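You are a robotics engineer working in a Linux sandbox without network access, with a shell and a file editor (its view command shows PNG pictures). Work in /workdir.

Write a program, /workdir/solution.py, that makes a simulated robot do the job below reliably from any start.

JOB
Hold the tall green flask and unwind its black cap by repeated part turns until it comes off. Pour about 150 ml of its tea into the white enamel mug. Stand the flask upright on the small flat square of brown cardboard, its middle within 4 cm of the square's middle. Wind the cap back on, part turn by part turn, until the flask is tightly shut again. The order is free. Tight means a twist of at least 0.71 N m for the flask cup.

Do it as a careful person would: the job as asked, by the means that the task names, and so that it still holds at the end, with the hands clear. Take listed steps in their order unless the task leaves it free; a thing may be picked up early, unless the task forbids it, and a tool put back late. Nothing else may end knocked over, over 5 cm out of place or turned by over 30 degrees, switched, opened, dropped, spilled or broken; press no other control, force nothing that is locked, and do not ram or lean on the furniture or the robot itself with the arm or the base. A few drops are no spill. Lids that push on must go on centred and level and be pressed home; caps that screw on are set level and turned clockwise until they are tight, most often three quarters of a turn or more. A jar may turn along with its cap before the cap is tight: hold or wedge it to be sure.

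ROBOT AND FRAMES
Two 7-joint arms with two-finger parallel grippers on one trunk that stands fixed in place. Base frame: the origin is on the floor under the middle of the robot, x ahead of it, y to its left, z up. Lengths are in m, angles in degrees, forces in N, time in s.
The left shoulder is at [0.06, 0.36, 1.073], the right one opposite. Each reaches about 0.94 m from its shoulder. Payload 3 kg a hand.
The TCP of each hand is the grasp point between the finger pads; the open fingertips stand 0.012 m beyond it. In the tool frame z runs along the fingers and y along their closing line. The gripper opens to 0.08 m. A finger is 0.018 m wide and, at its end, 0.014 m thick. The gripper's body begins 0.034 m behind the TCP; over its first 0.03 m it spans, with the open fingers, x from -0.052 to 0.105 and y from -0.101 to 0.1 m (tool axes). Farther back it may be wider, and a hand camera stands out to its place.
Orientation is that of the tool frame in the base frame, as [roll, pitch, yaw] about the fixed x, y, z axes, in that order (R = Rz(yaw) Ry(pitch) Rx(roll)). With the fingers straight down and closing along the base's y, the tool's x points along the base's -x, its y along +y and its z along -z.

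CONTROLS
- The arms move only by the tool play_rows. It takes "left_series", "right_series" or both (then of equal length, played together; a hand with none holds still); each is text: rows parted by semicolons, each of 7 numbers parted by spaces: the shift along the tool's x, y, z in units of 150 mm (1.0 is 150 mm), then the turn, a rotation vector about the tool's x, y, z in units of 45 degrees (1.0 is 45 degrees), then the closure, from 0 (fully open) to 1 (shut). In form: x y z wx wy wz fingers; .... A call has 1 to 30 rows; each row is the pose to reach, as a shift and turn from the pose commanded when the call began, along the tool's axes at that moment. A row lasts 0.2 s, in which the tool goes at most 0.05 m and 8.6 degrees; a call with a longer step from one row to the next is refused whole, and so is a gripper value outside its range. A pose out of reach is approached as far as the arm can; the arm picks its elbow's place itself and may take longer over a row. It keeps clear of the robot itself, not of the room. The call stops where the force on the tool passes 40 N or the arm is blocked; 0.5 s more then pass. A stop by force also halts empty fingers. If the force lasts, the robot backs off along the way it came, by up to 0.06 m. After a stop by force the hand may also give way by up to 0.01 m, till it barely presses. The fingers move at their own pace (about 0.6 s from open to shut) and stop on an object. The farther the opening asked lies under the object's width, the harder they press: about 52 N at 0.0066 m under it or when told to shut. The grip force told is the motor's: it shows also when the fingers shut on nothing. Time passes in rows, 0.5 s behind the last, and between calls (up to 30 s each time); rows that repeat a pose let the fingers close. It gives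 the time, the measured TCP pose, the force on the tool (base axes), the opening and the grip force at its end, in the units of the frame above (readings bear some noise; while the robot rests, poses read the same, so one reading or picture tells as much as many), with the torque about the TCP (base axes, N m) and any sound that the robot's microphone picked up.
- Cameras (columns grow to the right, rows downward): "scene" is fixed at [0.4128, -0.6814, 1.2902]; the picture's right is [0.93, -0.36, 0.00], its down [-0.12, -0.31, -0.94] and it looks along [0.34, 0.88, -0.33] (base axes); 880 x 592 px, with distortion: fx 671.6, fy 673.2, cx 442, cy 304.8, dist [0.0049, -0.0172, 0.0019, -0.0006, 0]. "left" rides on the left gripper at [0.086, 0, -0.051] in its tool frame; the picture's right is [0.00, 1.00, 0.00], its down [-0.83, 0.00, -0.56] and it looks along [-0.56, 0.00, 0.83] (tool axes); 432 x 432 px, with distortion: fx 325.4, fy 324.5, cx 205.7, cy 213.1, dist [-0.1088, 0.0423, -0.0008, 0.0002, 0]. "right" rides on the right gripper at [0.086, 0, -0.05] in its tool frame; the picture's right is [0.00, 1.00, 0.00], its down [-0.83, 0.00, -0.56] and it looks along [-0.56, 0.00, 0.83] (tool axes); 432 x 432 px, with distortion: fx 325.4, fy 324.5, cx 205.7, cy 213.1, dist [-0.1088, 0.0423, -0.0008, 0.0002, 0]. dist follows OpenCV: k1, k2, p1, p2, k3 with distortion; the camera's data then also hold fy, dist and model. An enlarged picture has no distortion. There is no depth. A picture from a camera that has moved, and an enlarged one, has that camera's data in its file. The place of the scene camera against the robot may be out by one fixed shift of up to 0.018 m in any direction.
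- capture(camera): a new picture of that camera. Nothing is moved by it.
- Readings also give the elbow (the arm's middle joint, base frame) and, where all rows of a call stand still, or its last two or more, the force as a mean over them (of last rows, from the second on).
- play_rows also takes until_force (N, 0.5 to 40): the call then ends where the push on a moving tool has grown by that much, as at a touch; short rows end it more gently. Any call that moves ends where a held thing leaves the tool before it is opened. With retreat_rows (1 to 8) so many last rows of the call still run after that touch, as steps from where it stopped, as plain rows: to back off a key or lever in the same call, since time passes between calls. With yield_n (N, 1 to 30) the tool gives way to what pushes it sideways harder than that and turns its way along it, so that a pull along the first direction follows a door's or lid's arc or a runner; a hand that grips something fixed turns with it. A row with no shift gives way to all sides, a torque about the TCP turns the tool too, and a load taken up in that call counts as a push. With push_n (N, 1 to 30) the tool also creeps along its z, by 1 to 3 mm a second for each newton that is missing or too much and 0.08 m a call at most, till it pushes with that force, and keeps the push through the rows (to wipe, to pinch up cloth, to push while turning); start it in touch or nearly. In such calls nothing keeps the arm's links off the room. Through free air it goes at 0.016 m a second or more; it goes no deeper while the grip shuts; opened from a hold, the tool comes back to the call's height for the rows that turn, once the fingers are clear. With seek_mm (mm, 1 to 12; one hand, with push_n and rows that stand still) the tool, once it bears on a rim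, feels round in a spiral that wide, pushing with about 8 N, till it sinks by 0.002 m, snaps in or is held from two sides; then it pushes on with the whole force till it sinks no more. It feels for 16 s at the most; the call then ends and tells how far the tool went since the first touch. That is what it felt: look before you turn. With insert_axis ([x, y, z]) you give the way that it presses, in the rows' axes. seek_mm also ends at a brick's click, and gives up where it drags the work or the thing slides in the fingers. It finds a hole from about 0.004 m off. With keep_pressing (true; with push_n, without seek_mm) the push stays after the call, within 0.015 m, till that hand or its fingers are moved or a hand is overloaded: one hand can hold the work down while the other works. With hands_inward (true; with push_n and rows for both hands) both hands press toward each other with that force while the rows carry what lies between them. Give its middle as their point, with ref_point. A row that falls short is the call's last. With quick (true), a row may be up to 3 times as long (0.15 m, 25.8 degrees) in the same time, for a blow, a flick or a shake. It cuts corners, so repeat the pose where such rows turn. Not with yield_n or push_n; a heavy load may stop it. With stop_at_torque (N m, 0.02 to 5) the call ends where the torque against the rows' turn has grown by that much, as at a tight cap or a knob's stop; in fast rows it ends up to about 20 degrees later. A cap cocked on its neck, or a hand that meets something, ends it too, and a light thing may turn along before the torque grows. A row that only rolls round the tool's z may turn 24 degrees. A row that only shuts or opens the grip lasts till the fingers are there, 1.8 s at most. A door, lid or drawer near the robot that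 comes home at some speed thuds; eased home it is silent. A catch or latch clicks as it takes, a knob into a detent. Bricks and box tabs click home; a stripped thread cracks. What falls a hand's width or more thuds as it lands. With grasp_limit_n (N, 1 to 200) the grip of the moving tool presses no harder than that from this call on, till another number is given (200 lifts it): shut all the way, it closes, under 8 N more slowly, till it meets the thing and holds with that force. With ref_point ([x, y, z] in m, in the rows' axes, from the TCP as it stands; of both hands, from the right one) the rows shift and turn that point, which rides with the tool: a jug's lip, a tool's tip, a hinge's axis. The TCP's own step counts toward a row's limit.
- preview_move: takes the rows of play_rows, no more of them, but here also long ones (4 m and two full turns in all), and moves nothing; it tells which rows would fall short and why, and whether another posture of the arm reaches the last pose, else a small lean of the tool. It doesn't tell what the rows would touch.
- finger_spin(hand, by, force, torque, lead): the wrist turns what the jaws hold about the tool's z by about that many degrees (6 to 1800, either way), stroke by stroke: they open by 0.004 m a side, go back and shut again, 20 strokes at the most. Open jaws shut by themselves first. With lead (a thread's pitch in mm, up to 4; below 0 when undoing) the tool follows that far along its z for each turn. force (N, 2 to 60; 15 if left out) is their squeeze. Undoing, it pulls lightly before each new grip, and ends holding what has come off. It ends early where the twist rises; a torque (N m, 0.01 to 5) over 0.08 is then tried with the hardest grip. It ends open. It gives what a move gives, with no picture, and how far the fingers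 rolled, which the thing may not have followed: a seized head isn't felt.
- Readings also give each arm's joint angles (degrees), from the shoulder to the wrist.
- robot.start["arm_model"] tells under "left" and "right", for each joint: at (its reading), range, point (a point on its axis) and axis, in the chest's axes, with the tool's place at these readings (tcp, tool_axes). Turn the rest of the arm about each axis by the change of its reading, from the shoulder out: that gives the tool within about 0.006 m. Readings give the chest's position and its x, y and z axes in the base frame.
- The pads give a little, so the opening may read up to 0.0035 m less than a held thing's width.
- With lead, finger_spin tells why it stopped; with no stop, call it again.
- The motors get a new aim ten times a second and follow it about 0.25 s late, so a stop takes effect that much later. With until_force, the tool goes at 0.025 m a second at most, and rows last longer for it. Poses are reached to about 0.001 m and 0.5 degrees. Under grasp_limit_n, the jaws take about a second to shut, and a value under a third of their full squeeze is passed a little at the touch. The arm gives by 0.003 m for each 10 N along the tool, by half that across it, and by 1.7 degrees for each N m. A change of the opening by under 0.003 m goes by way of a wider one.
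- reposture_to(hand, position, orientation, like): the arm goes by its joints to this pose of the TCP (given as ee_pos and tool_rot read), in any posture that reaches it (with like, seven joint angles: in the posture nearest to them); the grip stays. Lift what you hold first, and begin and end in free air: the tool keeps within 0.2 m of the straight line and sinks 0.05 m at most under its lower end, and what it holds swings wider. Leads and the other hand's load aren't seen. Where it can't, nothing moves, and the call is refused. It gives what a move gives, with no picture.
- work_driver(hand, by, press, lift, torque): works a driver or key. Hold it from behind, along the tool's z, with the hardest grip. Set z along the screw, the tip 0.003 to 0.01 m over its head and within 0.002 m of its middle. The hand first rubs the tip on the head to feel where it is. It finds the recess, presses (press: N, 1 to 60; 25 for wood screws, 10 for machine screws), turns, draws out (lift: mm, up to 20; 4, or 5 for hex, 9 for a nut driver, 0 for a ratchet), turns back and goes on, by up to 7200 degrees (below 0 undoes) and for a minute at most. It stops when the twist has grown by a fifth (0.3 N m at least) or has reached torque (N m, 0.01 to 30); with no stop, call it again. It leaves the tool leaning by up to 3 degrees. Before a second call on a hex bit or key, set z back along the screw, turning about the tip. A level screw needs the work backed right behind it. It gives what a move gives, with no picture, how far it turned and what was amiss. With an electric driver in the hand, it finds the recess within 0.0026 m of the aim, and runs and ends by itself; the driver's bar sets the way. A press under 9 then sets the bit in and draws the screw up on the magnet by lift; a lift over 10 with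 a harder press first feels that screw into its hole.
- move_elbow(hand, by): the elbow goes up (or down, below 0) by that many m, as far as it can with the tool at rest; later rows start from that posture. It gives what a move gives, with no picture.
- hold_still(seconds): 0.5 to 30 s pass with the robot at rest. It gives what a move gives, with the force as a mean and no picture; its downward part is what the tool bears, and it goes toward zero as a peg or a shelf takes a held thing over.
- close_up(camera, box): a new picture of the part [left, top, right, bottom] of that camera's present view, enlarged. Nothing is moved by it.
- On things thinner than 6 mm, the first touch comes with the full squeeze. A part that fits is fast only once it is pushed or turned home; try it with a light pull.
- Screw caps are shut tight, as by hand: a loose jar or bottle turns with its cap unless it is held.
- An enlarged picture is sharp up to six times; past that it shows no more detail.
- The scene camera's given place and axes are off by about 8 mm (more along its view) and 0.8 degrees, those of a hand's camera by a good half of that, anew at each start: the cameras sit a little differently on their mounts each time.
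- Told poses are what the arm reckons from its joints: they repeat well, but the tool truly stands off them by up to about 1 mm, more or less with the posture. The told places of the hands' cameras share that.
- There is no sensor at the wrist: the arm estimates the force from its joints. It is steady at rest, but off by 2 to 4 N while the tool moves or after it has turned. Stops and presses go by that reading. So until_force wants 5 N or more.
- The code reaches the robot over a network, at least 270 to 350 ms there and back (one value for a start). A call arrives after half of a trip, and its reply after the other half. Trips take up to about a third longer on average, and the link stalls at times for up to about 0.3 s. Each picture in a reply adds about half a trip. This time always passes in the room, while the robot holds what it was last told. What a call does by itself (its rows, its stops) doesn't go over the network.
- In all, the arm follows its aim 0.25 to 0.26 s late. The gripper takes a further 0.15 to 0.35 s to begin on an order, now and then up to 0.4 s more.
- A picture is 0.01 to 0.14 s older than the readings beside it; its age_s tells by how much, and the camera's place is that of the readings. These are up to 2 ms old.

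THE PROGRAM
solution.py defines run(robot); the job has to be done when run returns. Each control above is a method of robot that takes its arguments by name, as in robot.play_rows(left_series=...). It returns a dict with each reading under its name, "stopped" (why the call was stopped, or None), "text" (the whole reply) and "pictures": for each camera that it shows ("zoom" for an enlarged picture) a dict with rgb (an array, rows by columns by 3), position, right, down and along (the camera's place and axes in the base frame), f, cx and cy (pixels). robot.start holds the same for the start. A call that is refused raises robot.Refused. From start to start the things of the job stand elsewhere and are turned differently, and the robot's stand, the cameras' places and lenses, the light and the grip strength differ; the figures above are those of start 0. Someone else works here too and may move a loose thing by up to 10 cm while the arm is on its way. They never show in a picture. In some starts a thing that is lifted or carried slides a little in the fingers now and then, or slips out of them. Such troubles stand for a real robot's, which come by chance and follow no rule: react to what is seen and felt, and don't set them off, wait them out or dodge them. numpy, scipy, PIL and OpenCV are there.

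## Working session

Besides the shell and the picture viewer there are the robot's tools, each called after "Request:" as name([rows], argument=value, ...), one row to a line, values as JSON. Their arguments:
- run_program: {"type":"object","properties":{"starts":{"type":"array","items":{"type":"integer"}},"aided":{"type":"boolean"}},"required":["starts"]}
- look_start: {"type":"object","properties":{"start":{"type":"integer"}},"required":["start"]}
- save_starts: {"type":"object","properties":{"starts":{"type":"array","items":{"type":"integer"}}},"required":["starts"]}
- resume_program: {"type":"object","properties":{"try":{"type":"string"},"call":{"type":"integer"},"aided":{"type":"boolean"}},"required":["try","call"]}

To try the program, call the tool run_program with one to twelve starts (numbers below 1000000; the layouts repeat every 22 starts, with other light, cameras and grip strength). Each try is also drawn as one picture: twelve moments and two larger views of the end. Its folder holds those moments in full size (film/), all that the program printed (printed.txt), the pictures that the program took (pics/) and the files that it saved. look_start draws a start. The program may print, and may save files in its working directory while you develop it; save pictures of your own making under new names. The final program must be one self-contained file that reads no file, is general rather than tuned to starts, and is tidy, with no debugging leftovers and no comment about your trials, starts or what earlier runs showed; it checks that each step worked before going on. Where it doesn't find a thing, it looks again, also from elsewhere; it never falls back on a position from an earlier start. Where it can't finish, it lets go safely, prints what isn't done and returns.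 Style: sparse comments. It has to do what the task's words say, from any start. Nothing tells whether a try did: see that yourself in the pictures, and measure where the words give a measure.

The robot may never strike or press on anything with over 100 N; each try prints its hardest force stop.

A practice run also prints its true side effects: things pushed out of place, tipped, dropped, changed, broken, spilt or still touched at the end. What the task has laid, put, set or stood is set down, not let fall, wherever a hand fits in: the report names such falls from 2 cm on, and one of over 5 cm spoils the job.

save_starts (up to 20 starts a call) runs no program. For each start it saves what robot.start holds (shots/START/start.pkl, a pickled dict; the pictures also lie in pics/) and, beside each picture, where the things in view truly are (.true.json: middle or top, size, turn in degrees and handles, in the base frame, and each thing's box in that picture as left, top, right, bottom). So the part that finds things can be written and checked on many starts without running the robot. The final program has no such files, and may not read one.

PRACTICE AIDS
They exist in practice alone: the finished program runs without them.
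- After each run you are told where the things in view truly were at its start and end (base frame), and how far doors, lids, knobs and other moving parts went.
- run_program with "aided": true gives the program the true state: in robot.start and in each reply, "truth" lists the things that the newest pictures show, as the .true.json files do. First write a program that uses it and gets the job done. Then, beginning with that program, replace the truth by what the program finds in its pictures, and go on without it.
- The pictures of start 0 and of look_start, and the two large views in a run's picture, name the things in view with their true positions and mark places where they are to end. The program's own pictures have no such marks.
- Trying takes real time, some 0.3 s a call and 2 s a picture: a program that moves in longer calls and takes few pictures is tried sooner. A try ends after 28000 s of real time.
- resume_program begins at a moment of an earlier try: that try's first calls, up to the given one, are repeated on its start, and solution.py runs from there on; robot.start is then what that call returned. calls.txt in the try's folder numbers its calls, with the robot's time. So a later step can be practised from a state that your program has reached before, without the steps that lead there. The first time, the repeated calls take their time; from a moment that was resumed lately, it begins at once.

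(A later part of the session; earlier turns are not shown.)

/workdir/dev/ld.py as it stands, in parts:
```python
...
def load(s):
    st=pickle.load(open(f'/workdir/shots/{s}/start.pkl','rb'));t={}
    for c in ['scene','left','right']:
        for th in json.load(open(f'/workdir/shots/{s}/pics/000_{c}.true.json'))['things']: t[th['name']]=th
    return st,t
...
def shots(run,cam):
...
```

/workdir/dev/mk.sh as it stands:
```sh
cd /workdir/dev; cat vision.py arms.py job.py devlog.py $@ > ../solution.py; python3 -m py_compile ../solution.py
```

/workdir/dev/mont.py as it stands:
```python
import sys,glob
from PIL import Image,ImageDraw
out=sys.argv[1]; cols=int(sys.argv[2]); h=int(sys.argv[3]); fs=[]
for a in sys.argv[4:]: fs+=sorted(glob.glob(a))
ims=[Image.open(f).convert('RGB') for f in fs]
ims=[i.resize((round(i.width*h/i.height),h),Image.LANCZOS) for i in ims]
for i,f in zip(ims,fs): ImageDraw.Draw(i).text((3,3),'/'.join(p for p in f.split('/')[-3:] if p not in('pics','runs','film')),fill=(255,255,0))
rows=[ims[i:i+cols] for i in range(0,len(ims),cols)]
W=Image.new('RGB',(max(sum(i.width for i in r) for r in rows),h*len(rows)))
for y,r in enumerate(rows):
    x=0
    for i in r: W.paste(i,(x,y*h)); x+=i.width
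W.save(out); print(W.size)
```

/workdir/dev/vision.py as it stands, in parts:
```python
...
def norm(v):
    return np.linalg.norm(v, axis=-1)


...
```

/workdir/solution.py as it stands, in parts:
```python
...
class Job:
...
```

```bash
cd /workdir; cp solution.py dev/final_047.py; cat > dev/x6.py <<'E'


_fc = Job.fetch_cap
def fetch_cap(self):
    try:
        _fc(self)
    except Setback as e:
        print('SETBACK', e)
        self.robot.capture(camera='scene')
        raise RuntimeError('stop here')
Job.fetch_cap = fetch_cap
E
sh dev/mk.sh x6.py; for r in 031_start250013 031_start712345 042_start4015 045_start6024 028_start6 029_start9; do echo $r; grep -n -B1 "TRUE flask cup.*inhand" runs/$r/printed.txt | grep -v '^--' | awk '/TRUE flask cup/{n=split($0,a,"inhand"); printf "%s ", a[2]}' | cut -c1-900; echo; done
```

```text
031_start250013
 [ 1.1 -0.2  6.7]  [ 1.5 -0.3  6.5]  [ 1.2 -0.5  6.3]  [ 1.8 -0.7  6.3]  [ 1.8 -0.1  5.8]  [ 1.6 -0.5  6.2]  [ 1.4 -0.7  5.9]  [ 1.9 -0.6  6.4]  [ 1.3 -0.2  5.9]  [ 1.6 -0.5  6.1]  [ 1.8 -0.9  5.9]  [-0.2 -0.2 20.8]  [-0.4 -0.8 21.2]  [ 0.5  0.3 21.2]  [-0.4  0.3 21.4]  [ 0.1  0.6 21.7]  [-0.5  0.9 21.3]  [ 0.3 -0.6 21.5]  [-0.1  0.8 21.8]  [-0.1 -0.1 21.1]  [-0.1  0.7 21.7]  [-0.  -0.1 21.3]  [ 0.4 -0.6 28.2]  [ 1.4 -0.7 28. ]  [ 1.3 -0.1 28.2]  [ 0.7  0.1 28.5]  [ 0.  -0.8  3.5]  [-0.7  0.4  3.4]  [-1.5 -1.3  1.9]  [-1.8 -0.6  1.6]  [-0.  -0.7  2.4]  [-1.   0.4  3.3]  [-1.  -0.9  3. ]  [-1.6  0.5  2.7]  [-1.3 -0.4  3.5]  [-1.6 -0.3  4. ]  [-1.6 -0.6  5.3]  [-1.7 -0.7  5.2]  [-1.8 -0.4  5.2]  [-1.9 -0.5  5.2] 

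031_start712345
 [-0.5  0.1  6.6]  [-0.6  0.2  7.1]  [-0.3  0.4  6.1]  [-0.5  0.3  7.1]  [-0.3  0.4  7. ]  [-0.4  0.5  6.9]  [-0.6  0.2  7.1]  [-0.8  0.4  6.6]  [-0.3  0.3  6.3]  [-0.5  0.2  6.3]  [-0.3  0.7 23.9]  [-0.8  0.5 23.2]  [ 0.2  0.8 23.2]  [-0.2 -0.8 23.2]  [-1.   0.1 23.9]  [-0.4  0.3 23.9]  [-0.4  0.2 23.9]  [-0.5  0.7 24. ]  [-0.6  0.8  4.4]  [-0.   0.3  4.3]  [-1.   0.9  2. ]  [ 0.1 -0.3  1.6]  [0.4 1.  4.6]  [1.1 0.3 4.5]  [0.2 0.8 5.3]  [0.2 0.2 4.9]  [-1.2  0.6  5.6]  [-0.4  0.9  5.4]  [-0.9  0.7  6.2]  [-0.9  0.7  6.2]  [-0.8  0.5  6.2]  [-0.9  0.5  6.1]  [-0.9  0.5  6.1]  [0.1 0.6 6.1] 

042_start4015
 [1.3 0.7 5.7]  [1.4 0.4 5.7]  [2.4 0.5 5.9]  [ 2.7 -0.1  6.2]  [ 1.7 -0.1  6. ]  [2.3 0.2 6.1]  [2.  0.1 7. ]  [2.1 0.2 6.5]  [1.5 0.3 6.2]  [ 1.5 -0.2  6.2]  [ 3.3  0.9 20.6]  [ 3.9  1.5 19.6]  [ 3.  -0.6 24. ]  [ 3.8 -1.5 24.7]  [ 3.6  0.2 24.5]  [ 3.4 -0.7 24. ]  [ 3.6  0.1 24.6]  [ 3.4 -0.5 24.1]  [ 3.8  0.  24.6]  [ 3.7 -0.8 24.1]  [ 4.  -0.1 24.8]  [ 3.7 -0.8 24.1]  [ 4.  -0.1 24.8]  [ 3.7 -0.8 24.1]  [ 4.  -0.1 24.8]  [ 3.7 -0.8 24.1]  [ 4.  -0.1 24.8]  [ 3.6 -0.8 24.1]  [ 3.9 -0.1 24.6]  [ 3.7 -0.9 24.1]  [ 3.9 -0.  24.6]  [ 3.5 -0.7 24. ]  [ 4.  -0.1 24.8]  [ 3.7 -0.9 23.9]  [ 3.3  0.7 24.2]  [ 3.9 -1.  24.3]  [ 3.   0.1 24.8]  [ 3.8 -1.  24.1]  [ 3.1  0.2 24.8]  [ 3.8 -0.8 24.1]  [ 3.8 -0.1 24.9]  [ 3.   0.2 26.6]  [ 3.3  0.2 27.2]  [ 3.2  0.4 26.7]  [ 2.5 -0.4 26.8]  [ 2.8  0.5 26.8]  [ 3.1  0.1 27.5]  [ 3.2  0.5 26.8]  [ 4.2 -0.1 26.6]  [1.9 0.2 4. ]  [ 1.7 -0.5  2.9]  [1.9 

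045_start6024
 [0.6 0.2 8.6]  [-0.1 -0.4  8.5]  [-0.2  0.4  9. ]  [0.1 0.5 7.5]  [-0.6  0.3  8. ]  [-0.2 -0.2  7.9]  [-0.6 -0.4  7.8]  [0.1 0.2 6.9]  [0.3 0.4 7.8]  [-0.7  0.3 34.6]  [-0.7  0.3 34.6]  [-0.9 -0.4 34.2]  [ 0.1  0.6 35.2]  [-0.6 -0.7 34.1]  [-0.6 -0.7 34.1]  [-0.8  0.2 34.5]  [ 0.2 -0.7 34. ]  [-0.6 -0.3 34.6]  [-0.6 -0.5 34.7]  [-0.6 -1.3 34.1]  [-0.6 -0.5 34.7]  [-0.7 -0.  34.9]  [-1.   0.  34.2]  [-1.   0.8 34.8]  [-0.9 -0.4 34. ]  [-0.9  0.3 34.6]  [-1.  -0.4 34. ]  [-1.   0.4 34.6]  [-0.8 -0.5 34.1]  [-0.9  0.2 34.8]  [-1.1 -0.2 34.9]  [-0.9 -0.1 34.4]  [-0.9 -0.6 34.7]  [-0.3  0.1 34. ]  [ 0.   0.  35.2]  [-0.3  0.4  6.9]  [-0.1 -0.1  6.8]  [0.3 0.5 7.4]  [ 0.3 -0.   8. ]  [0.1 0.7 9.1]  [0.2 0.  9.6]  [-0.4  0.8  9.7]  [ 0.1 -0.2 10.2]  [ 0.   0.6 10.2]  [ 0.7  0.1 10.1]  [ 0.9 -0.3 12. ]  [ 0.5 -0.2 12. ]  [ 0.7 -0.4 12. ]  [ 0.7  0.5 11.9]  [ 1.2 -0.1 11.8]  [ 1.  -0.1 11.8]  [ 

028_start6
 [ 1.4 -0.   6.2]  [2.1 0.  6.3]  [ 1.8 -0.7  6.3]  [ 2.1 -0.1  5.9]  [1.4 0.  6.2]  [ 1.9 -0.2  6.1]  [ 1.8 -0.2  5.9]  [ 1.9 -0.9  5.6]  [ 1.5 -0.   5.7]  [ 0.9 -0.5  6.8]  [ 1.  -0.1  6.4]  [ 0.7 -0.1  6. ]  [-8.9  0.3 15.9]  [-8.9 -0.2 16.4]  [-7.6 -0.4 15.8]  [-7.7 -0.7 15.2]  [-7.8  0.  15.8]  [-16.4  -0.3  14.4]  [-16.5   0.5  14.9]  [-16.9  -0.4  13.9]  [-16.2  -0.2  15.6]  [-15.8  -0.1  15.7]  [-16.4  -0.1  10.6]  [-15.8  -0.5  13.3]  [-16.2  -0.7  13.2]  [-16.1  -0.7  12.7]  [-17.2  -0.6  11.2]  [-17.2  -0.4  10.8]  [-16.9  -0.3  10.9]  [-17.   -1.   11.6]  [-17.   -0.4  11.2]  [-16.9   0.3  10.8]  [-16.2  -0.7  10.2]  [-16.2  -0.6  10.9]  [-18.    0.4  10. ]  [-17.9  -0.1  10.1]  [-17.8   0.6  10. ]  [-17.3   0.4  10. ]  [-17.5   0.8  12. ]  [-17.6  -0.2  13.7]  [-17.1   0.2  13.6]  [-17.3   0.   12. ]  [-17.8   0.2  12.7]  [-18.9  -0.8  11.6]  [-19.2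  -0.5  11.8]  [-18.7   0.

029_start9
 [0.5 0.5 5. ]  [0.6 0.2 5.5]  [1.2 0.6 6. ]  [0.8 0.3 5.9]  [1.  0.4 5.6]  [1.4 0.9 5.8]  [1.8 0.8 5.7]  [1.  0.6 5.7]  [1.9 0.6 5. ]  [1.7 0.7 5.3]  [ 1.2  0.3 39.2]  [-7.3  1.  38.7]  [-6.5  1.3 38.7]  [-7.2  1.  38.6]  [17.6  1.4  8.7]  [17.   0.5 10. ]  [18.   0.8  9. ]  [16.8  0.6  9.1]  [17.7  0.9  9.1]  [16.6  0.7  9.1]  [17.6  1.   9.1]  [17.4  0.6 10.2]  [17.4  0.6  9.2]  [16.7  0.5  9.3]  [17.7  0.8  9.3]  [16.7  0.5 10.2]  [17.7  0.8 10.2]  [17.5  0.8  9.3]  [16.4  1.1  8.8]  [17.2  1.3  9.1]  [17.3  1.1  8.9]  [17.   0.6  9.2]  [17.   0.9  8.8]  [16.9  1.3  8.2]  [-0.4  1.   5.4]  [-0.2 -0.2  5.4]  [0.  0.2 5.8]  [-0.5  0.7  5.4]  [-0.5 -0.1  5.4]  [-0.3  0.6  7.5]  [ 0.3 -0.8  7.6]  [-0.2  0.8  8.8]  [-0.3  0.1  8. ]  [0.1 0.1 9.2]  [0.1 0.1 9.2]  [0.1 0.1 9.2]  [ 0.1 -0.   9.2]  [ 0.1 -0.   9.2]  [0.  0.3 9.1]  [0.  0.1 9.1]  [0.  0.5 9.1] 
```

Request:
run_program(starts=[706380,810075], aided=true)

```text
start 706380: the program ran to its end; ended at 220 s after 136 calls; force stops 0; side effects: none; picture: runs/048_start706380/film.png
truly, at the start (base frame, m): vacuum flask middle [0.775, -0.006, 0.926], turned -35.0 degrees; enamel mug middle [0.763, -0.135, 0.841], turned 0.0 degrees; cardboard scrap middle [0.596, -0.115, 0.802], turned 151.0 degrees; flask cup middle [0.775, -0.006, 1.032], turned -36.0 degrees; open plastic bag middle [0.727, 0.167, 0.824]; kitchen scale tare button middle [0.624, 0.325, 0.819], slid to -0.0 (shut 0.0, open 0.002); kitchen scale middle [0.71, 0.38, 0.809], turned -90.0 degrees; grey tongue panel middle [0.65, -0.335, 0.801], its own corners [[0.722, -0.354, 0.801], [0.717, -0.302, 0.801], [0.588, -0.308, 0.801], [0.595, -0.375, 0.801]], 100% lying open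; grey tongue panel middle [0.649, -0.24, 0.801], its own corners [[0.72, -0.266, 0.801], [0.72, -0.214, 0.801], [0.591, -0.206, 0.801], [0.591, -0.274, 0.801]], 100% lying open; grey tongue panel middle [0.65, -0.43, 0.801], its own corners [[0.724, -0.441, 0.801], [0.713, -0.39, 0.801], [0.585, -0.41, 0.801], [0.599, -0.475, 0.801]], 100% lying open
truly, at the end (base frame, m): vacuum flask middle [0.596, -0.119, 0.93], turned -44.0 degrees; enamel mug middle [0.763, -0.135, 0.841], turned 0.0 degrees; cardboard scrap middle [0.597, -0.114, 0.802], turned 151.0 degrees; flask cup middle [0.596, -0.119, 1.036], turned 9.0 degrees; grey tongue panel middle [0.649, -0.24, 0.801], its own corners [[0.72, -0.266, 0.801], [0.72, -0.214, 0.801], [0.591, -0.206, 0.801], [0.591, -0.274, 0.801]], 100% lying open; grey tongue panel middle [0.65, -0.335, 0.801], its own corners [[0.722, -0.354, 0.801], [0.717, -0.302, 0.801], [0.588, -0.308, 0.801], [0.595, -0.375, 0.801]], 100% lying open; lot card middle [0.81, -0.2, 0.8], turned -90.0 degrees; kitchen scale tare button middle [0.624, 0.325, 0.819], slid to -0.0 (shut 0.0, open 0.002); open plastic bag middle [0.727, 0.167, 0.824]; right top drawer middle [0.735, -0.38, 0.664], slid to 0.0 (shut 0.0, open 0.33); rubber stamp middle [0.93, -0.245, 0.839], turned -90.0 degrees
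truly, parts that move: kitchen scale tare button slides from 0 (shut) to 2 (open) mm: -0 at the start, -0 to -0 on the way, -0 at the end; middle top drawer slides from 0 (shut) to 330 (open) mm: 0 at the start, 0 to 0 on the way, 0 at the end; right top drawer slides from 0 (shut) to 330 (open) mm: 0 at the start, 0 to 0 on the way, 0 at the end

start 810075: the program ran to its end; ended at 356 s after 179 calls; force stops 0; side effects: flask/cap on the floor; flask is still touched; picture: runs/048_start810075/film.png
truly, at the start (base frame, m): vacuum flask middle [0.812, 0.014, 0.926], turned 161.0 degrees; enamel mug middle [0.813, -0.135, 0.841], turned 0.0 degrees; cardboard scrap middle [0.652, -0.106, 0.802], turned -2.0 degrees; flask cup middle [0.812, 0.014, 1.032], turned 161.0 degrees; kitchen scale tare button middle [0.674, 0.325, 0.819], slid to -0.0 (shut 0.0, open 0.002)
truly, at the end (base frame, m): vacuum flask middle [0.641, -0.103, 0.932], turned 161.0 degrees; enamel mug middle [0.813, -0.135, 0.841], turned 0.0 degrees; cardboard scrap middle [0.646, -0.116, 0.802], turned 1.0 degrees; grey tongue panel middle [0.699, -0.24, 0.801], its own corners [[0.77, -0.266, 0.801], [0.77, -0.214, 0.801], [0.641, -0.206, 0.801], [0.641, -0.274, 0.801]], 100% lying open; grey tongue panel middle [0.7, -0.335, 0.801], its own corners [[0.772, -0.354, 0.801], [0.767, -0.302, 0.801], [0.638, -0.308, 0.801], [0.645, -0.375, 0.801]], 100% lying open; lot card middle [0.86, -0.2, 0.8], turned -90.0 degrees; open plastic bag middle [0.777, 0.167, 0.824]; middle top drawer middle [0.784, 0.04, 0.664], slid to 0.0 (shut 0.0, open 0.33); kitchen scale tare button middle [0.674, 0.325, 0.819], slid to -0.0 (shut 0.0, open 0.002); rubber stamp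 middle [0.98, -0.245, 0.839], turned -90.0 degrees; kitchen scale middle [0.76, 0.38, 0.809], turned -90.0 degrees; right top drawer middle [0.785, -0.38, 0.664], slid to 0.0 (shut 0.0, open 0.33); ink pad middle [0.96, -0.36, 0.808], turned 0.0 degrees
truly, parts that move: kitchen scale tare button slides from 0 (shut) to 2 (open) mm: -0 at the start, -0 to -0 on the way, -0 at the end; middle top drawer slides from 0 (shut) to 330 (open) mm: 0 at the start, 0 to 0 on the way, 0 at the end; right top drawer slides from 0 (shut) to 330 (open) mm: 0 at the start, 0 to 0 on the way, 0 at the end; left top drawer slides from 0 (shut) to 330 (open) mm: 0 at the start, 0 to 0 on the way, 0 at the end
```

```bash
cd /workdir; cat dev/br.sh; for s in 706380 810075; do echo "=== $s"; grep -E "^[0-9]+ .* L t|TRUE flask cup|STOPPED|TEXT|##|SETB|^[a-z_]+:" runs/048_start$s/printed.txt | sed -E 's/ q\[.*//; s/\{[^}]*\}//' | awk '/ t(6[5-9]|[7-9][0-9]|1[0-9][0-9])\./{on=1} on' | head -42 | cut -c1-150; done
```

```text
# brief log
for r in "$@"; do echo "== $r"; grep -E '^##|SETB|STOPP|TEXT|REFUS|Error|^[A-Z]' /workdir/runs/$r/printed.txt | grep -v -E 'TEXT stopped in|as was asked|## refresh|## flask [01]|tea [0-9.]* 0.0 ' | sed -E 's/np.float64\(([0-9.-]{1,4})[0-9]*\)/\1/g; s/array//g; s/  +/ /g; s/^## //' | cut -c1-${W:-110} | tr '\n' '|' | sed 's/|STEP/\nSTEP/g'; echo; done
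=== 706380
39 play_ro  L t68.4 [0.5964,-0.1205,1.0465] [-179.9,-0.4,99.5] F[0.7,5.3,1.2] T[-0.26,0.39,-0.06] gap 0.0727 48
      TRUE flask cup [0.597, -0.122, 1.039] -75.0 0 inhand [-1.6  0.4  7.5]
40 play_ro  L t69.6 [0.5965,-0.1204,1.0479] [180.0,-0.5,99.4] F[0.5,5.0,-5.7] T[-0.2,0.23,0.04] gap 0.0727 48
      TRUE flask cup [0.597, -0.122, 1.041] -75.0 0 inhand [-1.7  0.2  6.9]
## pull 0.0014
41 play_ro  L t73.9 [0.5962,-0.1201,1.047] [179.8,-0.2,99.7] F[0.9,4.9,1.4] T[-0.33,0.34,-0.01] gap 0.0729 48
      TRUE flask cup [0.596, -0.121, 1.04] 5.0 0 inhand [-0.9 -0.4  7. ]
42 play_ro  L t75.4 [0.5967,-0.12,1.052] [180.0,-0.3,99.6] F[0.6,4.3,-0.5] T[-0.16,0.49,-0.1] gap 0.0729 48
      TRUE flask cup [0.597, -0.121, 1.045] 5.0 0 inhand [-1.1  0.1  7. ]
## pull 0.005
43 play_ro  L t79.5 [0.5966,-0.1208,1.1286] [179.9,-0.2,99.6] F[0.8,0.0,-0.3] T[-0.09,-0.18,0.03] gap 0.0729 48
      TRUE flask cup [0.597, -0.122, 1.122] 5.0 0 inhand [-1.3  0.2  6.6]
      TRUE flask cup [0.597, -0.122, 1.121] 5.0 0 inhand [-1.3  0.2  7.6]
## held [46.5 -0.2  5. ] 0.62 0.27
## seat [ 0.2423 -0.0008 -0.0011]
45 play_ro  L t82.1 [0.6425,-0.043,1.1269] [180.0,-0.2,99.5] F[0.6,-2.0,-1.5] T[0.14,-0.17,0.13] gap 0.0729 48
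      TRUE flask cup [0.643, -0.044, 1.12] 5.0 0 inhand [-1.1  0.3  6.9]
## STEP pour [ 0.7748 -0.0037  0.8   ] [ 0.748 -0.14   0.879] [ 0.596 -0.12   0.804]
      TRUE flask cup [0.643, -0.045, 1.12] 5.0 0 inhand [-2.1  0.2  6.9]
## held [46.4 -0.2  5.3] 0.58 0.27
47 play_ro  L t86.9 [0.6963,0.0975,1.1567] [141.5,-10.1,3.3] F[0.7,-1.5,-1.1] T[0.22,-0.24,0.01] gap 0.0729 48
      TRUE flask cup [0.696, 0.092, 1.151] -100.0 40 inhand [-1.6  0.9  7.7]
      TRUE flask cup [0.696, 0.093, 1.151] -100.0 40 inhand [-1.5  0.1  7.1]
## mug [ 0.7461 -0.1339  0.8776] [0.92]
      TRUE flask cup [0.696, 0.092, 1.15] -100.0 40 inhand [-1.3  0.5  8.3]
## held [46.  -0.1  4. ] 0.66 0.26
## held [45.8 -0.6  4. ] 0.74 0.26
53 play_ro  L t93.1 [0.6918,0.1046,1.155] [141.2,-10.5,3.4] F[0.8,-0.4,-2.3] T[0.14,-0.32,-0.1] gap 0.0729 48
      TRUE flask cup [0.692, 0.1, 1.149] -100.0 40 inhand [-1.2 -0.1  7.5]
      TRUE flask cup [0.692, 0.099, 1.149] -100.0 40 inhand [-1.2  0.7  8.1]
## mug [ 0.7459 -0.1338  0.8778] [0.88]
## held [43.7 -0.5  6.1] 0.82 0.29
## tea 66.0 0.0 0.0
      TRUE flask cup [0.692, 0.099, 1.15] -100.0 40 inhand [-1.2  0.9  7.2]
## tea 68.0 0.0 0.0
## tea 70.0 0.0 0.0
## tea 72.0 0.0 0.0
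## tea 74.0 0.0 0.0
## tea 76.0 0.0 0.0
## tea 78.0 0.0 0.0
## tea 80.0 0.0 0.0
## tea 82.0 0.0 0.01
=== 810075
39 play_ro  L t65.1 [0.6382,-0.0933,1.0507] [177.8,3.2,97.7] F[3.4,-0.4,-9.7] T[-0.24,0.04,-0.1] gap 0.0718 53
      TRUE flask cup [0.639, -0.093, 1.043] 121.0 4 inhand [0.6 0.5 7.7]
## pull 0.0019
40 play_ro  L t69.1 [0.6382,-0.0936,1.0497] [177.8,3.3,98.0] F[0.4,0.0,-2.6] T[-0.05,-0.02,-0.09] gap 0.0714 53
      TRUE flask cup [0.639, -0.094, 1.042] -158.0 4 inhand [-0.1  0.4  7.7]
41 play_ro  L t70.3 [0.6378,-0.0928,1.0542] [177.8,3.4,97.8] F[0.6,0.0,-4.1] T[-0.04,0.02,-0.19] gap 0.0714 53
      TRUE flask cup [0.638, -0.093, 1.047] -159.0 4 inhand [ 0.2 -0.1  7.2]
## pull 0.0046
42 play_ro  L t74.1 [0.6345,-0.0902,1.1311] [177.8,3.2,97.7] F[0.6,-0.3,0.2] T[-0.05,-0.02,0.05] gap 0.0711 53
      TRUE flask cup [0.636, -0.092, 1.098] -158.0 4 inhand [-0.1 -0.  33.2]
## held [39.5 -0.4  7. ] 0.87 0.36
## seat [ 0.244  -0.0003 -0.001 ]
44 play_ro  L t76.6 [0.6821,-0.014,1.1287] [177.8,3.2,97.7] F[1.1,0.6,0.2] T[-0.13,-0.1,0.06] gap 0.0711 53
      TRUE flask cup [0.684, -0.016, 1.096] -158.0 4 inhand [-0.4  0.4 32.8]
## STEP pour [0.8121 0.0143 0.8   ] [ 0.804 -0.136  0.879] [ 0.65  -0.106  0.804]
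      TRUE flask cup [0.684, -0.015, 1.096] -158.0 4 inhand [ 0.6  0.5 32.8]
## held [39.4 -0.4  7.2] 0.87 0.36
46 play_ro  L t80.9 [0.7598,0.1034,1.156] [141.1,-10.3,1.4] F[0.8,1.1,2.3] T[0.23,0.01,0.03] gap 0.0661 51
      TRUE flask cup [0.767, 0.077, 1.123] 100.0 40 inhand [ 0.5 -0.4 42.9]
## mug [ 0.8007 -0.1342  0.8793] [0.96]
      TRUE flask cup [0.767, 0.077, 1.124] 100.0 40 inhand [ 0.7  0.1 42.4]
      TRUE flask cup [0.767, 0.077, 1.123] 100.0 40 inhand [ 0.5 -0.6 43.2]
## held [38.7 -0.3  6.9] 0.69 0.34
## held [39.1 -0.7  6.9] 0.78 0.33
## mug [ 0.8007 -0.1337  0.8797] [0.83]
## held [37.4 -1.   6.7] 0.65 0.27
## tea 66.0 0.0 0.0
## tea 68.0 0.0 0.0
## tea 70.0 0.0 0.0
## tea 72.0 0.0 0.0
## tea 74.0 0.0 0.0
## tea 76.0 0.0 0.0
## tea 78.0 0.0 0.0
## tea 80.0 0.0 0.0
## tea 82.0 0.0 0.0
## tea 84.0 5 0.14
## tea 85.2 25 0.58
## tea 86.3 56 0.51
## tea 86.8 86 0.6
## tea 87.1 110 0.58
## tea 87.1 127 0.65
## tea 86.9 137 0.73
```

```bash
cd /workdir; cat dev/old_heldcap.py | head -80; echo; for d in runs/0[0-9]*_start*; do if grep -qE "fetch_cap|left the tool" $d/printed.txt 2>/dev/null; then echo -n "$(basename $d)$(grep -qE 'FORCED|forced|DROP' $d/solution.py && echo '(forced)') "; fi; done; echo; ls -d runs/0* | sed 's/runs.//; s/_start.*//' | uniq -c | awk '{printf "%s:%s ", $2, $1}'; cat dev/ld.py; cat dev/t30.py | head -20
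```

```text
def fit_held_cap(view, tcp, axes):
    """The middle of the held cap's opening and the cap's axes, in the tool frame, or None."""
    heights, ways = np.linspace(0.007, 0.055, 20), level(np.arange(-50, 51, 5))

    def outline(v):
        frame = axes @ turn([0, 1, 0], v[3])
        opening = tcp + frame @ v[:3]
        return joined(silhouette(view, opening, -frame[:, 2], heights, CAP_RADIUS - 0.04 * heights),
                      ring(view, opening, frame[:, 2], CAP_RADIUS, ways @ frame.T))

    image = -view.log[..., 1]
    start = max(((x, 0, z, tilt) for x in np.arange(-0.009, 0.01, 0.003)
                 for z in np.arange(0.03, 0.068, 0.003) for tilt in range(-24, 25, 6)),
                key=lambda v: contrast(view, image, *outline(v)) - 3 * abs(v[0]) - 0.003 * abs(v[3]))
    values, share = fit_outline(view, image, outline, start, [0.003, 0.003, 0.01, 1.5], (10, 5, 3), 0.2)
    DEBUG['cap'] = (values * [1e3, 1e3, 1e3, 1]).round(1), share
    frame = turn([0, 1, 0], values[3])
    return (frame @ values[:3], frame) if share > 0.5 else None



012_start11 018_start7 020_start0(forced) 020_start1(forced) 020_start10(forced) 020_start12(forced) 020_start2(forced) 020_start3(forced) 020_start4(forced) 020_start5(forced) 020_start6(forced) 020_start8(forced) 021_start0(forced) 021_start1(forced) 021_start10(forced) 021_start12(forced) 021_start2(forced) 021_start3(forced) 021_start5(forced) 021_start6(forced) 022_start4 027_start22 028_start0(forced) 028_start1(forced) 028_start12(forced) 028_start3(forced) 028_start5(forced) 028_start6(forced) 028_start7(forced) 028_start9(forced) 029_start0(forced) 029_start10(forced) 029_start13(forced) 029_start16(forced) 029_start18(forced) 029_start2(forced) 029_start6(forced) 029_start9(forced) 031_start130555 039_start2042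 047_start706380 047_start810075 048_start810075 
003:1 004:1 005:1 006:1 007:1 008:1 009:1 010:1 011:3 012:3 013:1 014:1 015:3 016:4 017:3 018:12 019:12 020:10 021:8 022:10 023:1 024:1 025:1 026:1 027:8 028:8 029:8 030:8 031:12 039:10 040:10 041:11 042:12 043:12 044:10 045:12 046:11 047:11 048:2 import pickle,json,numpy as np
from scipy.spatial.transform import Rotation
np.set_printoptions(precision=2,suppress=True,linewidth=200)
def load(s):
    st=pickle.load(open(f'/workdir/shots/{s}/start.pkl','rb'));t={}
    for c in ['scene','left','right']:
        for th in json.load(open(f'/workdir/shots/{s}/pics/000_{c}.true.json'))['things']: t[th['name']]=th
    return st,t
def tool(st,h): return np.array(st[h+'_ee_pos']),Rotation.from_euler('xyz',st[h+'_tool_rot'],degrees=True).as_matrix()
from PIL import Image
def pic(path):
    path='/workdir/runs/'+path.replace('/','/pics/')
    d=json.load(open(path+'.json'));d['rgb']=np.array(Image.open(path+'.png').convert('RGB'));return d
import re,glob,os
def shots(run,cam):
    "captures of a hand camera in a run: (name, picture, tcp, axes, inhand truth)"
    names=sorted(os.path.basename(p)[:-4] for p in glob.glob(f'/workdir/runs/{run}/pics/*_{cam}.png'))[1:]
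    out=[];pose=None;tr=None
    for l in open(f'/workdir/runs/{run}/printed.txt'):
        m=re.search(r' %s t[\d.]+ (\[.*?\]) (\[.*?\])'%cam[0].upper(),l)
        if m: pose=np.array(eval(m[1])),Rotation.from_euler('xyz',eval(m[2]),degrees=True).as_matrix()
        if ('TRUE vacuum' if cam=='right' else 'TRUE flask cup') in l: tr=l.strip()[10:]
        if re.match(r"\d+ capture {'camera': '%s'"%cam,l):
            n=names[len(out)];out.append((n,pic(f'{run}/{n}'),*(pose or (None,None)),tr))
    return out
from vision import *
from ld import *
import sys
run='041_start4003'
def mounts(run):
    out={}
    for h in('left','right'):
        p=pic(f'{run}/000_{h}')
        axes=np.diag([-1.,1,-1]);
        # tool pose from the camera's place
        R=np.array([p['right'],p['down'],p['along']]).T
        C=np.array([[0,1,0],[-0.829,0,-0.559],[-0.559,0,0.829]]).T
        axes=R@C.T; tcp=np.array(p['position'])-axes@np.array([0.086,0,-0.0505])
        out[h]=calibrate_mount(p,tcp,axes)
    return out
if __name__=='__main__':
    M=mounts(run);print(M)
    V=lambda n:View(pic(f'{run}/{n}'),M[n.split('_')[1]][0])
    card=np.array([0.646,-0.115,0.804]);ims=[]
    np.set_printoptions(precision=3)
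```

```bash
cd /workdir; grep -E "^[0-9]+ .* L t|TRUE flask cup|STOPPED|TEXT|##|SETB|^[a-z_]+:" runs/048_start810075/printed.txt | sed -E 's/ q\[.*//; s/\{[^}]*\}//' | awk '/STEP seat_cap/{on=1} on' | head -36 | cut -c1-150; for f in dev/x[1-5].py; do echo "# $f"; head -20 $f | grep -v '^$' | head -14; done
```

```text
## STEP seat_cap [0.8121 0.0143 0.8   ] [ 0.8007 -0.1337  0.8797] [ 0.65  -0.106  0.804]
## held [31.2 -0.5  7.3] 0.72 0.33
      STOPPED stopped in row 8 (right hand): the force on the tool changed by as much as was asked; the commanded pose now lies on the row's line, as 
      TEXT stopped in row 8 (right hand): the force on the tool changed by as much as was asked; the commanded pose now lies on the row's line, as far
## flask 1 (array([ 0.7011, -0.0738,  0.8   ]), array([0., 0., 1.])) (array([0.7, 1.1]), np.float64(1.0))
## refresh [ 0.7987 -0.1337  0.879 ] [0.62] None 0.1675
      TRUE flask cup [0.767, 0.077, 1.124] 100.0 40 inhand [ 0.9 -0.3 42.3]
      TRUE flask cup [0.767, 0.077, 1.123] 100.0 40 inhand [ 0.7 -0.9 43.1]
## flask 2 (array([ 0.7012, -0.0743,  0.8   ]), array([0., 0., 1.])) (array([0.6, 1. ]), np.float64(1.0))
## refresh None [0.4] None 0.0232
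## held [50.6 -1.2  7. ] 0.79 0.3
## held [50.2 -0.7  6.8] 0.75 0.31
## held [50.6 -1.1  7.1] 0.69 0.3
      STOPPED stopped in row 11 (right hand): the force on the tool changed by as much as was asked; the commanded pose now lies on the row's line, as
      TEXT stopped in row 11 (right hand): the force on the tool changed by as much as was asked; the commanded pose now lies on the row's line, as fa
## rest -0.0001
## lean 4
## held [50.7 -1.1  6.8] 0.74 0.32
105 play_ro  L t142.8 [0.6782,-0.0181,1.1301] [177.0,2.7,97.5] F[1.5,2.3,1.4] T[-0.28,0.22,0.23] gap 0.0661 51
      TRUE flask cup [0.681, -0.019, 1.087] -159.0 3 inhand [ 0.8  0.4 43.2]
106 play_ro  L t144.6 [0.6338,-0.0911,1.1347] [176.6,2.5,98.2] F[2.3,7.1,5.3] T[0.24,0.03,0.14] gap 0.0661 52
      TRUE flask cup [0.634, -0.071, 1.097] -162.0 38 inhand [21.5  0.9 36.9]
seat_cap: the left arm stopped short (out of reach)
## SETBACK seat_cap the left arm stopped short (out of reach)
## STEP seat_cap [ 0.7012 -0.0743  0.8   ] [ 0.8007 -0.1337  0.8797] [ 0.65  -0.106  0.804]
      TRUE flask cup [0.634, -0.072, 1.097] -162.0 40 inhand [20.5  0.7 36.9]
## held [49.5  0.1 -0.7] 0.44 0.21
      TRUE flask cup [0.632, -0.074, 1.095] -162.0 40 inhand [22.1  1.5 36.6]
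      STOPPED stopped in row 4 (right hand): the force on the tool changed by as much as was asked; the commanded pose now lies on the row's line, as 
      TEXT stopped in row 4 (right hand): the force on the tool changed by as much as was asked; the commanded pose now lies on the row's line, as far
      TRUE flask cup [0.631, -0.074, 1.094] -162.0 39 inhand [23.1  1.  36.5]
## rest -0.0019
## lean 4
      TRUE flask cup [0.632, -0.071, 1.096] -162.0 42 inhand [23.6  1.6 36.5]
## held [49.4 -0.9 -1. ] 0.47 0.21
112 play_ro  L t151.3 [0.6764,-0.0314,1.1287] [177.7,2.9,98.0] F[-0.4,1.1,1.2] T[-0.08,-0.14,0.17] gap 0.0661 52
# dev/x1.py
def _run(robot):
    a = Arm.__new__(Arm); a.robot, a.name, a.closure = robot, 'left', 0; a.read(robot.start)
    R = turn(UP, -100) @ a.axes
    a.follow([(np.array([0.55, 0.22, 1.3]), R), (np.array([0.5, 0.15, 1.35]), R @ turn([0, 1, 0], -45))])
    robot.capture(camera='left')
    R = turn(UP, -25) @ R
    a.follow([(np.array([0.65, 0.0, 1.35]), R @ turn([0, 1, 0], -45))])
    robot.capture(camera='left')
# dev/x2.py
def _run(robot):
    job = Job(robot); job.survey(); job.uncap()
    left = job.left
    k = int(abs(robot.start['left_ee_pos'][0]) * 1e4 + abs(robot.start['left_ee_pos'][1]) * 1e4) % 5
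    way = job.right.axes[:, 2] @ left.axes
    note('DROP ROW', k)
    left.play([[*(way * 0.018 * i), 0, 0, 0, int(i < k)] for i in range(0, k + 4)])
    job.right.readings.update(robot.hold_still(seconds=3))
    robot.capture(camera='scene')
    spot = job.station + 0.1 * job.right.axes[:, 2]
    job.watch(spot, 140); left.view()
    job.watch(spot, 90); left.view()
# dev/x3.py
_init = Job.__init__
def _patched(self, robot):
    _init(self, robot)
    left = self.left
    state = [int(abs(robot.start['left_ee_pos'][0]) * 1e4 + abs(robot.start['right_ee_pos'][1]) * 1e4) % 6 + 1]
    play = left.play
    def cut(rows, **options):
        k = state[0]
        if self.cap != OFF or k >= len(rows):
            state[0] -= len(rows) * (self.cap == OFF)
            return play(rows, **options)
        note('DROP ROW', k, len(rows))
        play([[*r[:6], int(i < k)] for i, r in enumerate(rows[:k + 3])], **options)
        self.poured = 150
# dev/x4.py
def _run(robot):
    job = Job(robot); right = job.right
    def behind(foot, distance, above=0.0):
        axes = side_axes(foot)
        return foot + axes @ (np.array([above, 0, -distance]) - FOOT_IN_HAND), axes
    a, b = np.array([0.843, 0.012, 0.8]), np.array([0.708, -0.076, 0.8])
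    def show(): print('ELBOW', right.reading('elbow'), right.reading('joint angles'))
    right.reposture(*behind(a, 0.2, 0.16), [40, 15, -40, 125, 125, 65, 25]); show()
    for p in [behind(a, 0.13, 0.04), behind(a, 0.06), behind(b, 0), behind(a, 0.06), behind(b, 0)]:
        right.follow([p]); show()
    right.play(rolls(0, 80, 8, 0)); show()
    right.play(rolls(0, -80, 8, 0)); show()
    for i in range(3):
        right.follow([behind(b, 0, 0.02), behind(b, 0)], step=0.002); show()
# dev/x5.py
def _run(robot):
    readings = dict(robot.start)
    left = Arm.__new__(Arm); left.robot, left.name, left.readings, left.closure, left.mount = robot, 'left', readings, 0, np.zeros(6)
    right = Arm.__new__(Arm); right.robot, right.name, right.readings, right.closure = robot, 'right', readings, 0
    foot = right.tcp + right.axes @ FOOT_IN_HAND; foot[2] = 0.804
    right.grip(0); right.follow([(right.tcp - 0.1 * right.axes[:, 2], right.axes)], step=0.012)
    down = turn(UP, -40) @ np.diag([-1, 1, -1])
    top = foot + 0.245 * UP
    left.follow([(top + 0.07 * UP, down)])
    left.follow([(top, down)], step=0.01)
    left.grip(1)
    scale = np.array([0.77, 0.38, 0.82 + 0.245])
    left.follow([(top + [-0.02, 0.01, 0.08], down), (scale + 0.06 * UP, down), (scale + 0.01 * UP, down)], step=0.015)
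    left.follow([(scale - 0.01 * UP, down)], step=0.002, until_force=8)
```

```bash
cd /workdir; for r in 012_start11 018_start7 022_start4 027_start22 031_start130555 039_start2042; do echo "== $r"; grep -E "^[0-9]+ .* [LR] t|TRUE flask cup|STOPPED|STEP|SETB" runs/$r/printed.txt | sed -E 's/ q\[.*//; s/\{[^}]*\}//; s/ F\[.*gap/ gap/' | grep -m1 -B4 -A3 -E "left the tool|fetch_cap" | cut -c1-120; done; python3 - <<'E'
import glob,re
import numpy as np
n=0
for f in sorted(glob.glob('/workdir/runs/0[1-9]*/printed.txt')):
    run=f.split('/')[3]
    if run[:3] in('020','021','028','029'): continue
    seq=[];on=False;call=''
    for l in open(f):
        m=re.match(r'(\d+) .* L t([\d.]+) \[([^\]]*)\]',l)
        if m: call=m[1]+'@'+m[2]
        if l.startswith('## seated'): break
        if 'TRUE flask cup' in l and 'inhand' in l:
            v=np.array([float(v) for v in l.split('inhand')[1].strip(' []\n').split()])
            if not seq or np.linalg.norm(v-seq[-1][1])>3.5: seq.append((call,v))
    if seq: n+=1
    if len(seq)>1: print(run,[(c,int(v[0]),int(v[2])) for c,v in seq[1:6]])
print(n)
E
```

```text
== 012_start11
      TRUE flask cup [0.426, -0.349, 1.047] 176.0 11 inhand [ 0.9  0.1 13.5]
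28 play_ro  L t59.8 [0.4187,-0.3356,1.1206] [176.0,11.7,97.5] gap 0.0715 62
      TRUE flask cup [0.42, -0.338, 1.107] 176.0 11 inhand [ 0.3  0.  13.9]
31 play_ro  L t62.9 [0.3821,-0.2643,1.1608] [175.8,11.4,97.5] gap 0.0000 47
      STOPPED stopped in row 3 (left hand): the held thing left the tool; the commanded pose is now the measured one
== 018_start7
      TRUE flask cup [0.612, -0.033, 1.04] 119.0 0 inhand [-0.1  0.   7.3]
29 play_ro  L t59.8 [0.6122,-0.0329,1.0517] [179.6,0.0,105.5] gap 0.0732 51
      TRUE flask cup [0.612, -0.033, 1.044] 118.0 0 inhand [-0.  -0.3  7.7]
30 play_ro  L t63.1 [0.6112,-0.0325,1.1067] [179.5,0.1,105.5] gap 0.0000 37
      STOPPED stopped in row 3 (left hand): the held thing left the tool; the commanded pose is now the measured one
      TRUE flask cup [0.611, -0.033, 1.04] 119.0 0 inhand [-0.3 -0.9 66.7]
SETBACK the left arm stopped short (stopped in row 3 (left hand): the held thing left the tool; the commanded pose is no
31 play_ro  L t64.8 [0.6116,-0.0324,1.1067] [179.5,0.1,105.5] gap 0.0800 0
== 022_start4
      TRUE flask cup [0.596, -0.119, 1.04] 4.0 0 inhand [0.8 0.1 5.5]
44 play_ro  L t78.2 [0.596,-0.1203,1.0504] [-179.9,-0.1,99.3] gap 0.0729 47
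      TRUE flask cup [0.596, -0.119, 1.045] 3.0 0 inhand [1.3 0.2 5.4]
45 play_ro  L t81.9 [0.5959,-0.1194,1.1128] [-179.9,-0.1,99.2] gap 0.0000 35
      STOPPED stopped in row 3 (left hand): the held thing left the tool; the commanded pose is now the measured one
      TRUE flask cup [0.596, -0.119, 1.04] -4.0 0 inhand [ 0.3  0.3 72.8]
## STEP fetch_cap [ 0.7749 -0.0044  0.8   ] [ 0.744 -0.13   0.879] [ 0.596 -0.12   0.804]
47 play_ro  L t84.3 [0.5964,-0.1195,1.1121] [-179.9,0.0,99.3] gap 0.0800 0
== 027_start22
      TRUE flask cup [0.73, 0.031, 0.859] -80.0 40 
## STEP pour [ 0.8135 -0.002   0.8   ] [ 0.846 -0.088  0.879] [ 0.704 -0.076  0.804]
      TRUE flask cup [0.788, 0.037, 0.837] -83.0 4 
68 play_ro  L t110.5 [0.7241,0.0195,1.1295] [175.7,4.1,97.5] gap 0.0000 44
      STOPPED stopped in row 1 (left hand): the held thing left the tool; the commanded pose is now the measured one
      TRUE flask cup [0.795, 0.043, 0.833] -78.0 0 inhand [ 35.2  51.1 299.4]
## SETBACK pour the left arm stopped short (stopped in row 1 (left hand): the held thing left the tool; the commanded po
69 play_ro  L t112.2 [0.7244,0.0191,1.1291] [175.7,4.2,97.4] gap 0.0801 0
== 031_start130555
      TRUE flask cup [0.612, -0.033, 1.04] 117.0 1 inhand [0.8 0.1 5.9]
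36 play_ro  L t69.4 [0.6121,-0.0343,1.0504] [179.8,0.1,105.4] gap 0.0731 58
      TRUE flask cup [0.612, -0.034, 1.045] 117.0 1 inhand [ 0.3 -0.   5.4]
37 play_ro  L t72.5 [0.6118,-0.0342,1.1001] [179.5,0.2,105.5] gap 0.0000 42
      STOPPED stopped in row 3 (left hand): the held thing left the tool; the commanded pose is now the measured one
      TRUE flask cup [0.612, -0.034, 1.04] 116.0 0 inhand [ 0.3 -0.3 60.1]
## STEP fetch_cap [ 0.7354 -0.0218  0.8   ] [ 0.748 -0.134  0.879] [ 0.612 -0.034  0.804]
39 play_ro  L t75.0 [0.6122,-0.0341,1.1] [179.6,0.2,105.5] gap 0.0799 0
== 039_start2042
84 play_ro  R t145.1 [0.6212,-0.1621,0.9466] [-8.1,-90.0,-116.7] gap 0.0799 0
85 play_ro  R t147.0 [0.6209,-0.162,0.9471] [120.8,-90.0,114.1] gap 0.0731 55
      TRUE flask cup [0.624, -0.158, 1.032] -3.0 1 
87 play_ro  R t150.1 [0.6051,-0.1874,0.965] [-162.7,-89.9,36.2] gap 0.0000 42
      STOPPED stopped in row 3 (right hand): the held thing left the tool; the commanded pose is now the measured one
      TRUE flask cup [0.653, -0.143, 1.034] 17.0 11 
## SETBACK stand the right arm stopped short (stopped in row 3 (right hand): the held thing left the tool; the commanded
88 play_ro  L t151.1 [0.5052,0.0431,1.1598] [141.1,-10.3,8.0] gap 0.0799 0
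015_start9 [('28@52.6', 3, 6)]
016_start17 [('30@65.2', 0, 10)]
018_start7 [('30@63.1', 0, 66)]
019_start20 [('30@61.0', 0, 10)]
022_start4 [('45@81.9', 0, 72), ('56@97.9', 2, 6), ('57@100.9', 6, 7), ('61@109.7', 10, 41), ('128@196.6', -18, 10)]
027_start22 [('68@110.5', 35, 299), ('81@136.4', 1, 9)]
031_start130555 [('37@72.5', 0, 60), ('51@97.1', -6, 6), ('53@102.7', -1, 7)]
031_start250013 [('40@74.6', 0, 20), ('97@137.0', 0, 28)]
031_start712345 [('37@73.1', 0, 23)]
039_start2066 [('50@84.5', 0, 11)]
039_start2084 [('37@66.3', 0, 11), ('53@93.7', 0, 5)]
040_start2099 [('33@57.8', 1, 6)]
042_start4015 [('38@71.7', 3, 20), ('42@79.1', 3, 24)]
043_start6003 [('38@67.7', -1, 10)]
043_start6006 [('50@81.1', 0, 10), ('66@109.6', 1, 5)]
045_start6024 [('51@86.5', 0, 34)]
048_start810075 [('42@74.1', 0, 33), ('46@80.9', 0, 42), ('106@144.6', 21, 36), ('113@153.1', 28, 33), ('115@155.9', 35, 22)]
131
```

```bash
cd /workdir/dev; cat > t39.py <<'E'
from ld import *
out=[]
for d in sorted(glob.glob('/workdir/runs/0*_start*')):
    run=d.split('/')[-1]
    try: sh=shots(run,'left')
    except Exception as e: continue
    for n,p,tcp,axes,tr in sh:
        if tr and 'inhand' in tr:
            v=[float(x) for x in tr.split('inhand')[1].strip(' []').split()]
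            if abs(v[0])<40 and abs(v[2])<50 and tcp is not None and np.linalg.norm(np.array(eval(tr[tr.index('['):tr.index(']')+1]))-tcp)<0.06: out.append((run,n,tcp,axes,v))
pickle.dump(out,open('heldcaps.pkl','wb'))
print(len(out))
print([(r,n[:3],round(v[0]),round(v[2])) for r,n,_,_,v in out])
E
python3 t39.py; cd ..; python3 - <<'E'
import pickle,subprocess
o=pickle.load(open('/workdir/dev/heldcaps.pkl','rb'))
k=max(len(o)//15,1)
subprocess.run(['python3','dev/mont.py','pics/a.png','5','260']+[f'runs/{r}/pics/{n}.png' for r,n,*_ in o[::k][:15]])
print([(r,n[:3]) for r,n,*_ in o[::k][:15]])
E
```

```text
61
[('012_start11', '022', 2, 13), ('012_start11', '039', 0, 14), ('012_start17', '019', 2, 13), ('012_start17', '039', 2, 13), ('012_start17', '087', 2, 13), ('012_start17', '094', 2, 12), ('015_start0', '043', -1, 4), ('015_start17', '036', -2, 6), ('015_start9', '045', 2, 6), ('016_start11', '039', 0, 5), ('016_start11', '112', -2, 5), ('016_start11', '114', -1, 5), ('016_start17', '035', -1, 6), ('016_start17', '098', 0, 11), ('016_start17', '101', -1, 10), ('016_start4', '044', -2, 6), ('016_start4', '106', -2, 6), ('016_start4', '109', -2, 6), ('016_start6', '040', 0, 6), ('016_start6', '111', 0, 6), ('016_start6', '113', 0, 6), ('018_start19', '046', 2, 4), ('018_start19', '048', 2, 4), ('018_start19', '050', 2, 4), ('018_start19', '052', 2, 4), ('018_start19', '056', 2, 4), ('018_start19', '058', 2, 4), ('018_start19', '060', 2, 4), ('018_start19', '062', 2, 4), ('018_start19', '066', 2, 4), ('018_start19', '068', 2, 4), ('018_start19', '070', 2, 4), ('018_start19', '072', 2, 4), ('018_start19', '076', 2, 4), ('018_start19', '078', 2, 4), ('018_start19', '080', 2, 4), ('018_start19', '082', 2, 4), ('021_start0', '076', -10, 16), ('021_start0', '085', -11, 16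), ('021_start3', '077', -9, 18), ('021_start3', '089', -10, 17), ('021_start6', '120', -34, 0), ('021_start6', '131', -34, 0), ('022_start19', '077', 0, 5), ('022_start19', '079', 0, 5), ('022_start19', '083', -1, 5), ('022_start19', '085', -1, 5), ('022_start19', '091', -1, 5), ('022_start19', '093', -1, 5), ('022_start19', '096', 0, 6), ('022_start19', '099', 0, 6), ('022_start19', '105', 0, 5), ('022_start19', '107', 0, 6), ('022_start19', '110', 0, 5), ('022_start19', '112', 0, 5), ('022_start19', '118', 0, 5), ('022_start19', '120', 0, 5), ('022_start19', '124', -1, 5), ('022_start19', '126', -1, 5), ('027_start19', '058', 0, 4), ('043_start6003', '058', 0, 11)]
(1300, 780)
[('012_start11', '022'), ('012_start17', '087'), ('015_start9', '045'), ('016_start17', '035'), ('016_start4', '106'), ('016_start6', '113'), ('018_start19', '052'), ('018_start19', '062'), ('018_start19', '072'), ('018_start19', '082'), ('021_start3', '089'), ('022_start19', '079'), ('022_start19', '093'), ('022_start19', '107'), ('022_start19', '120')]
```

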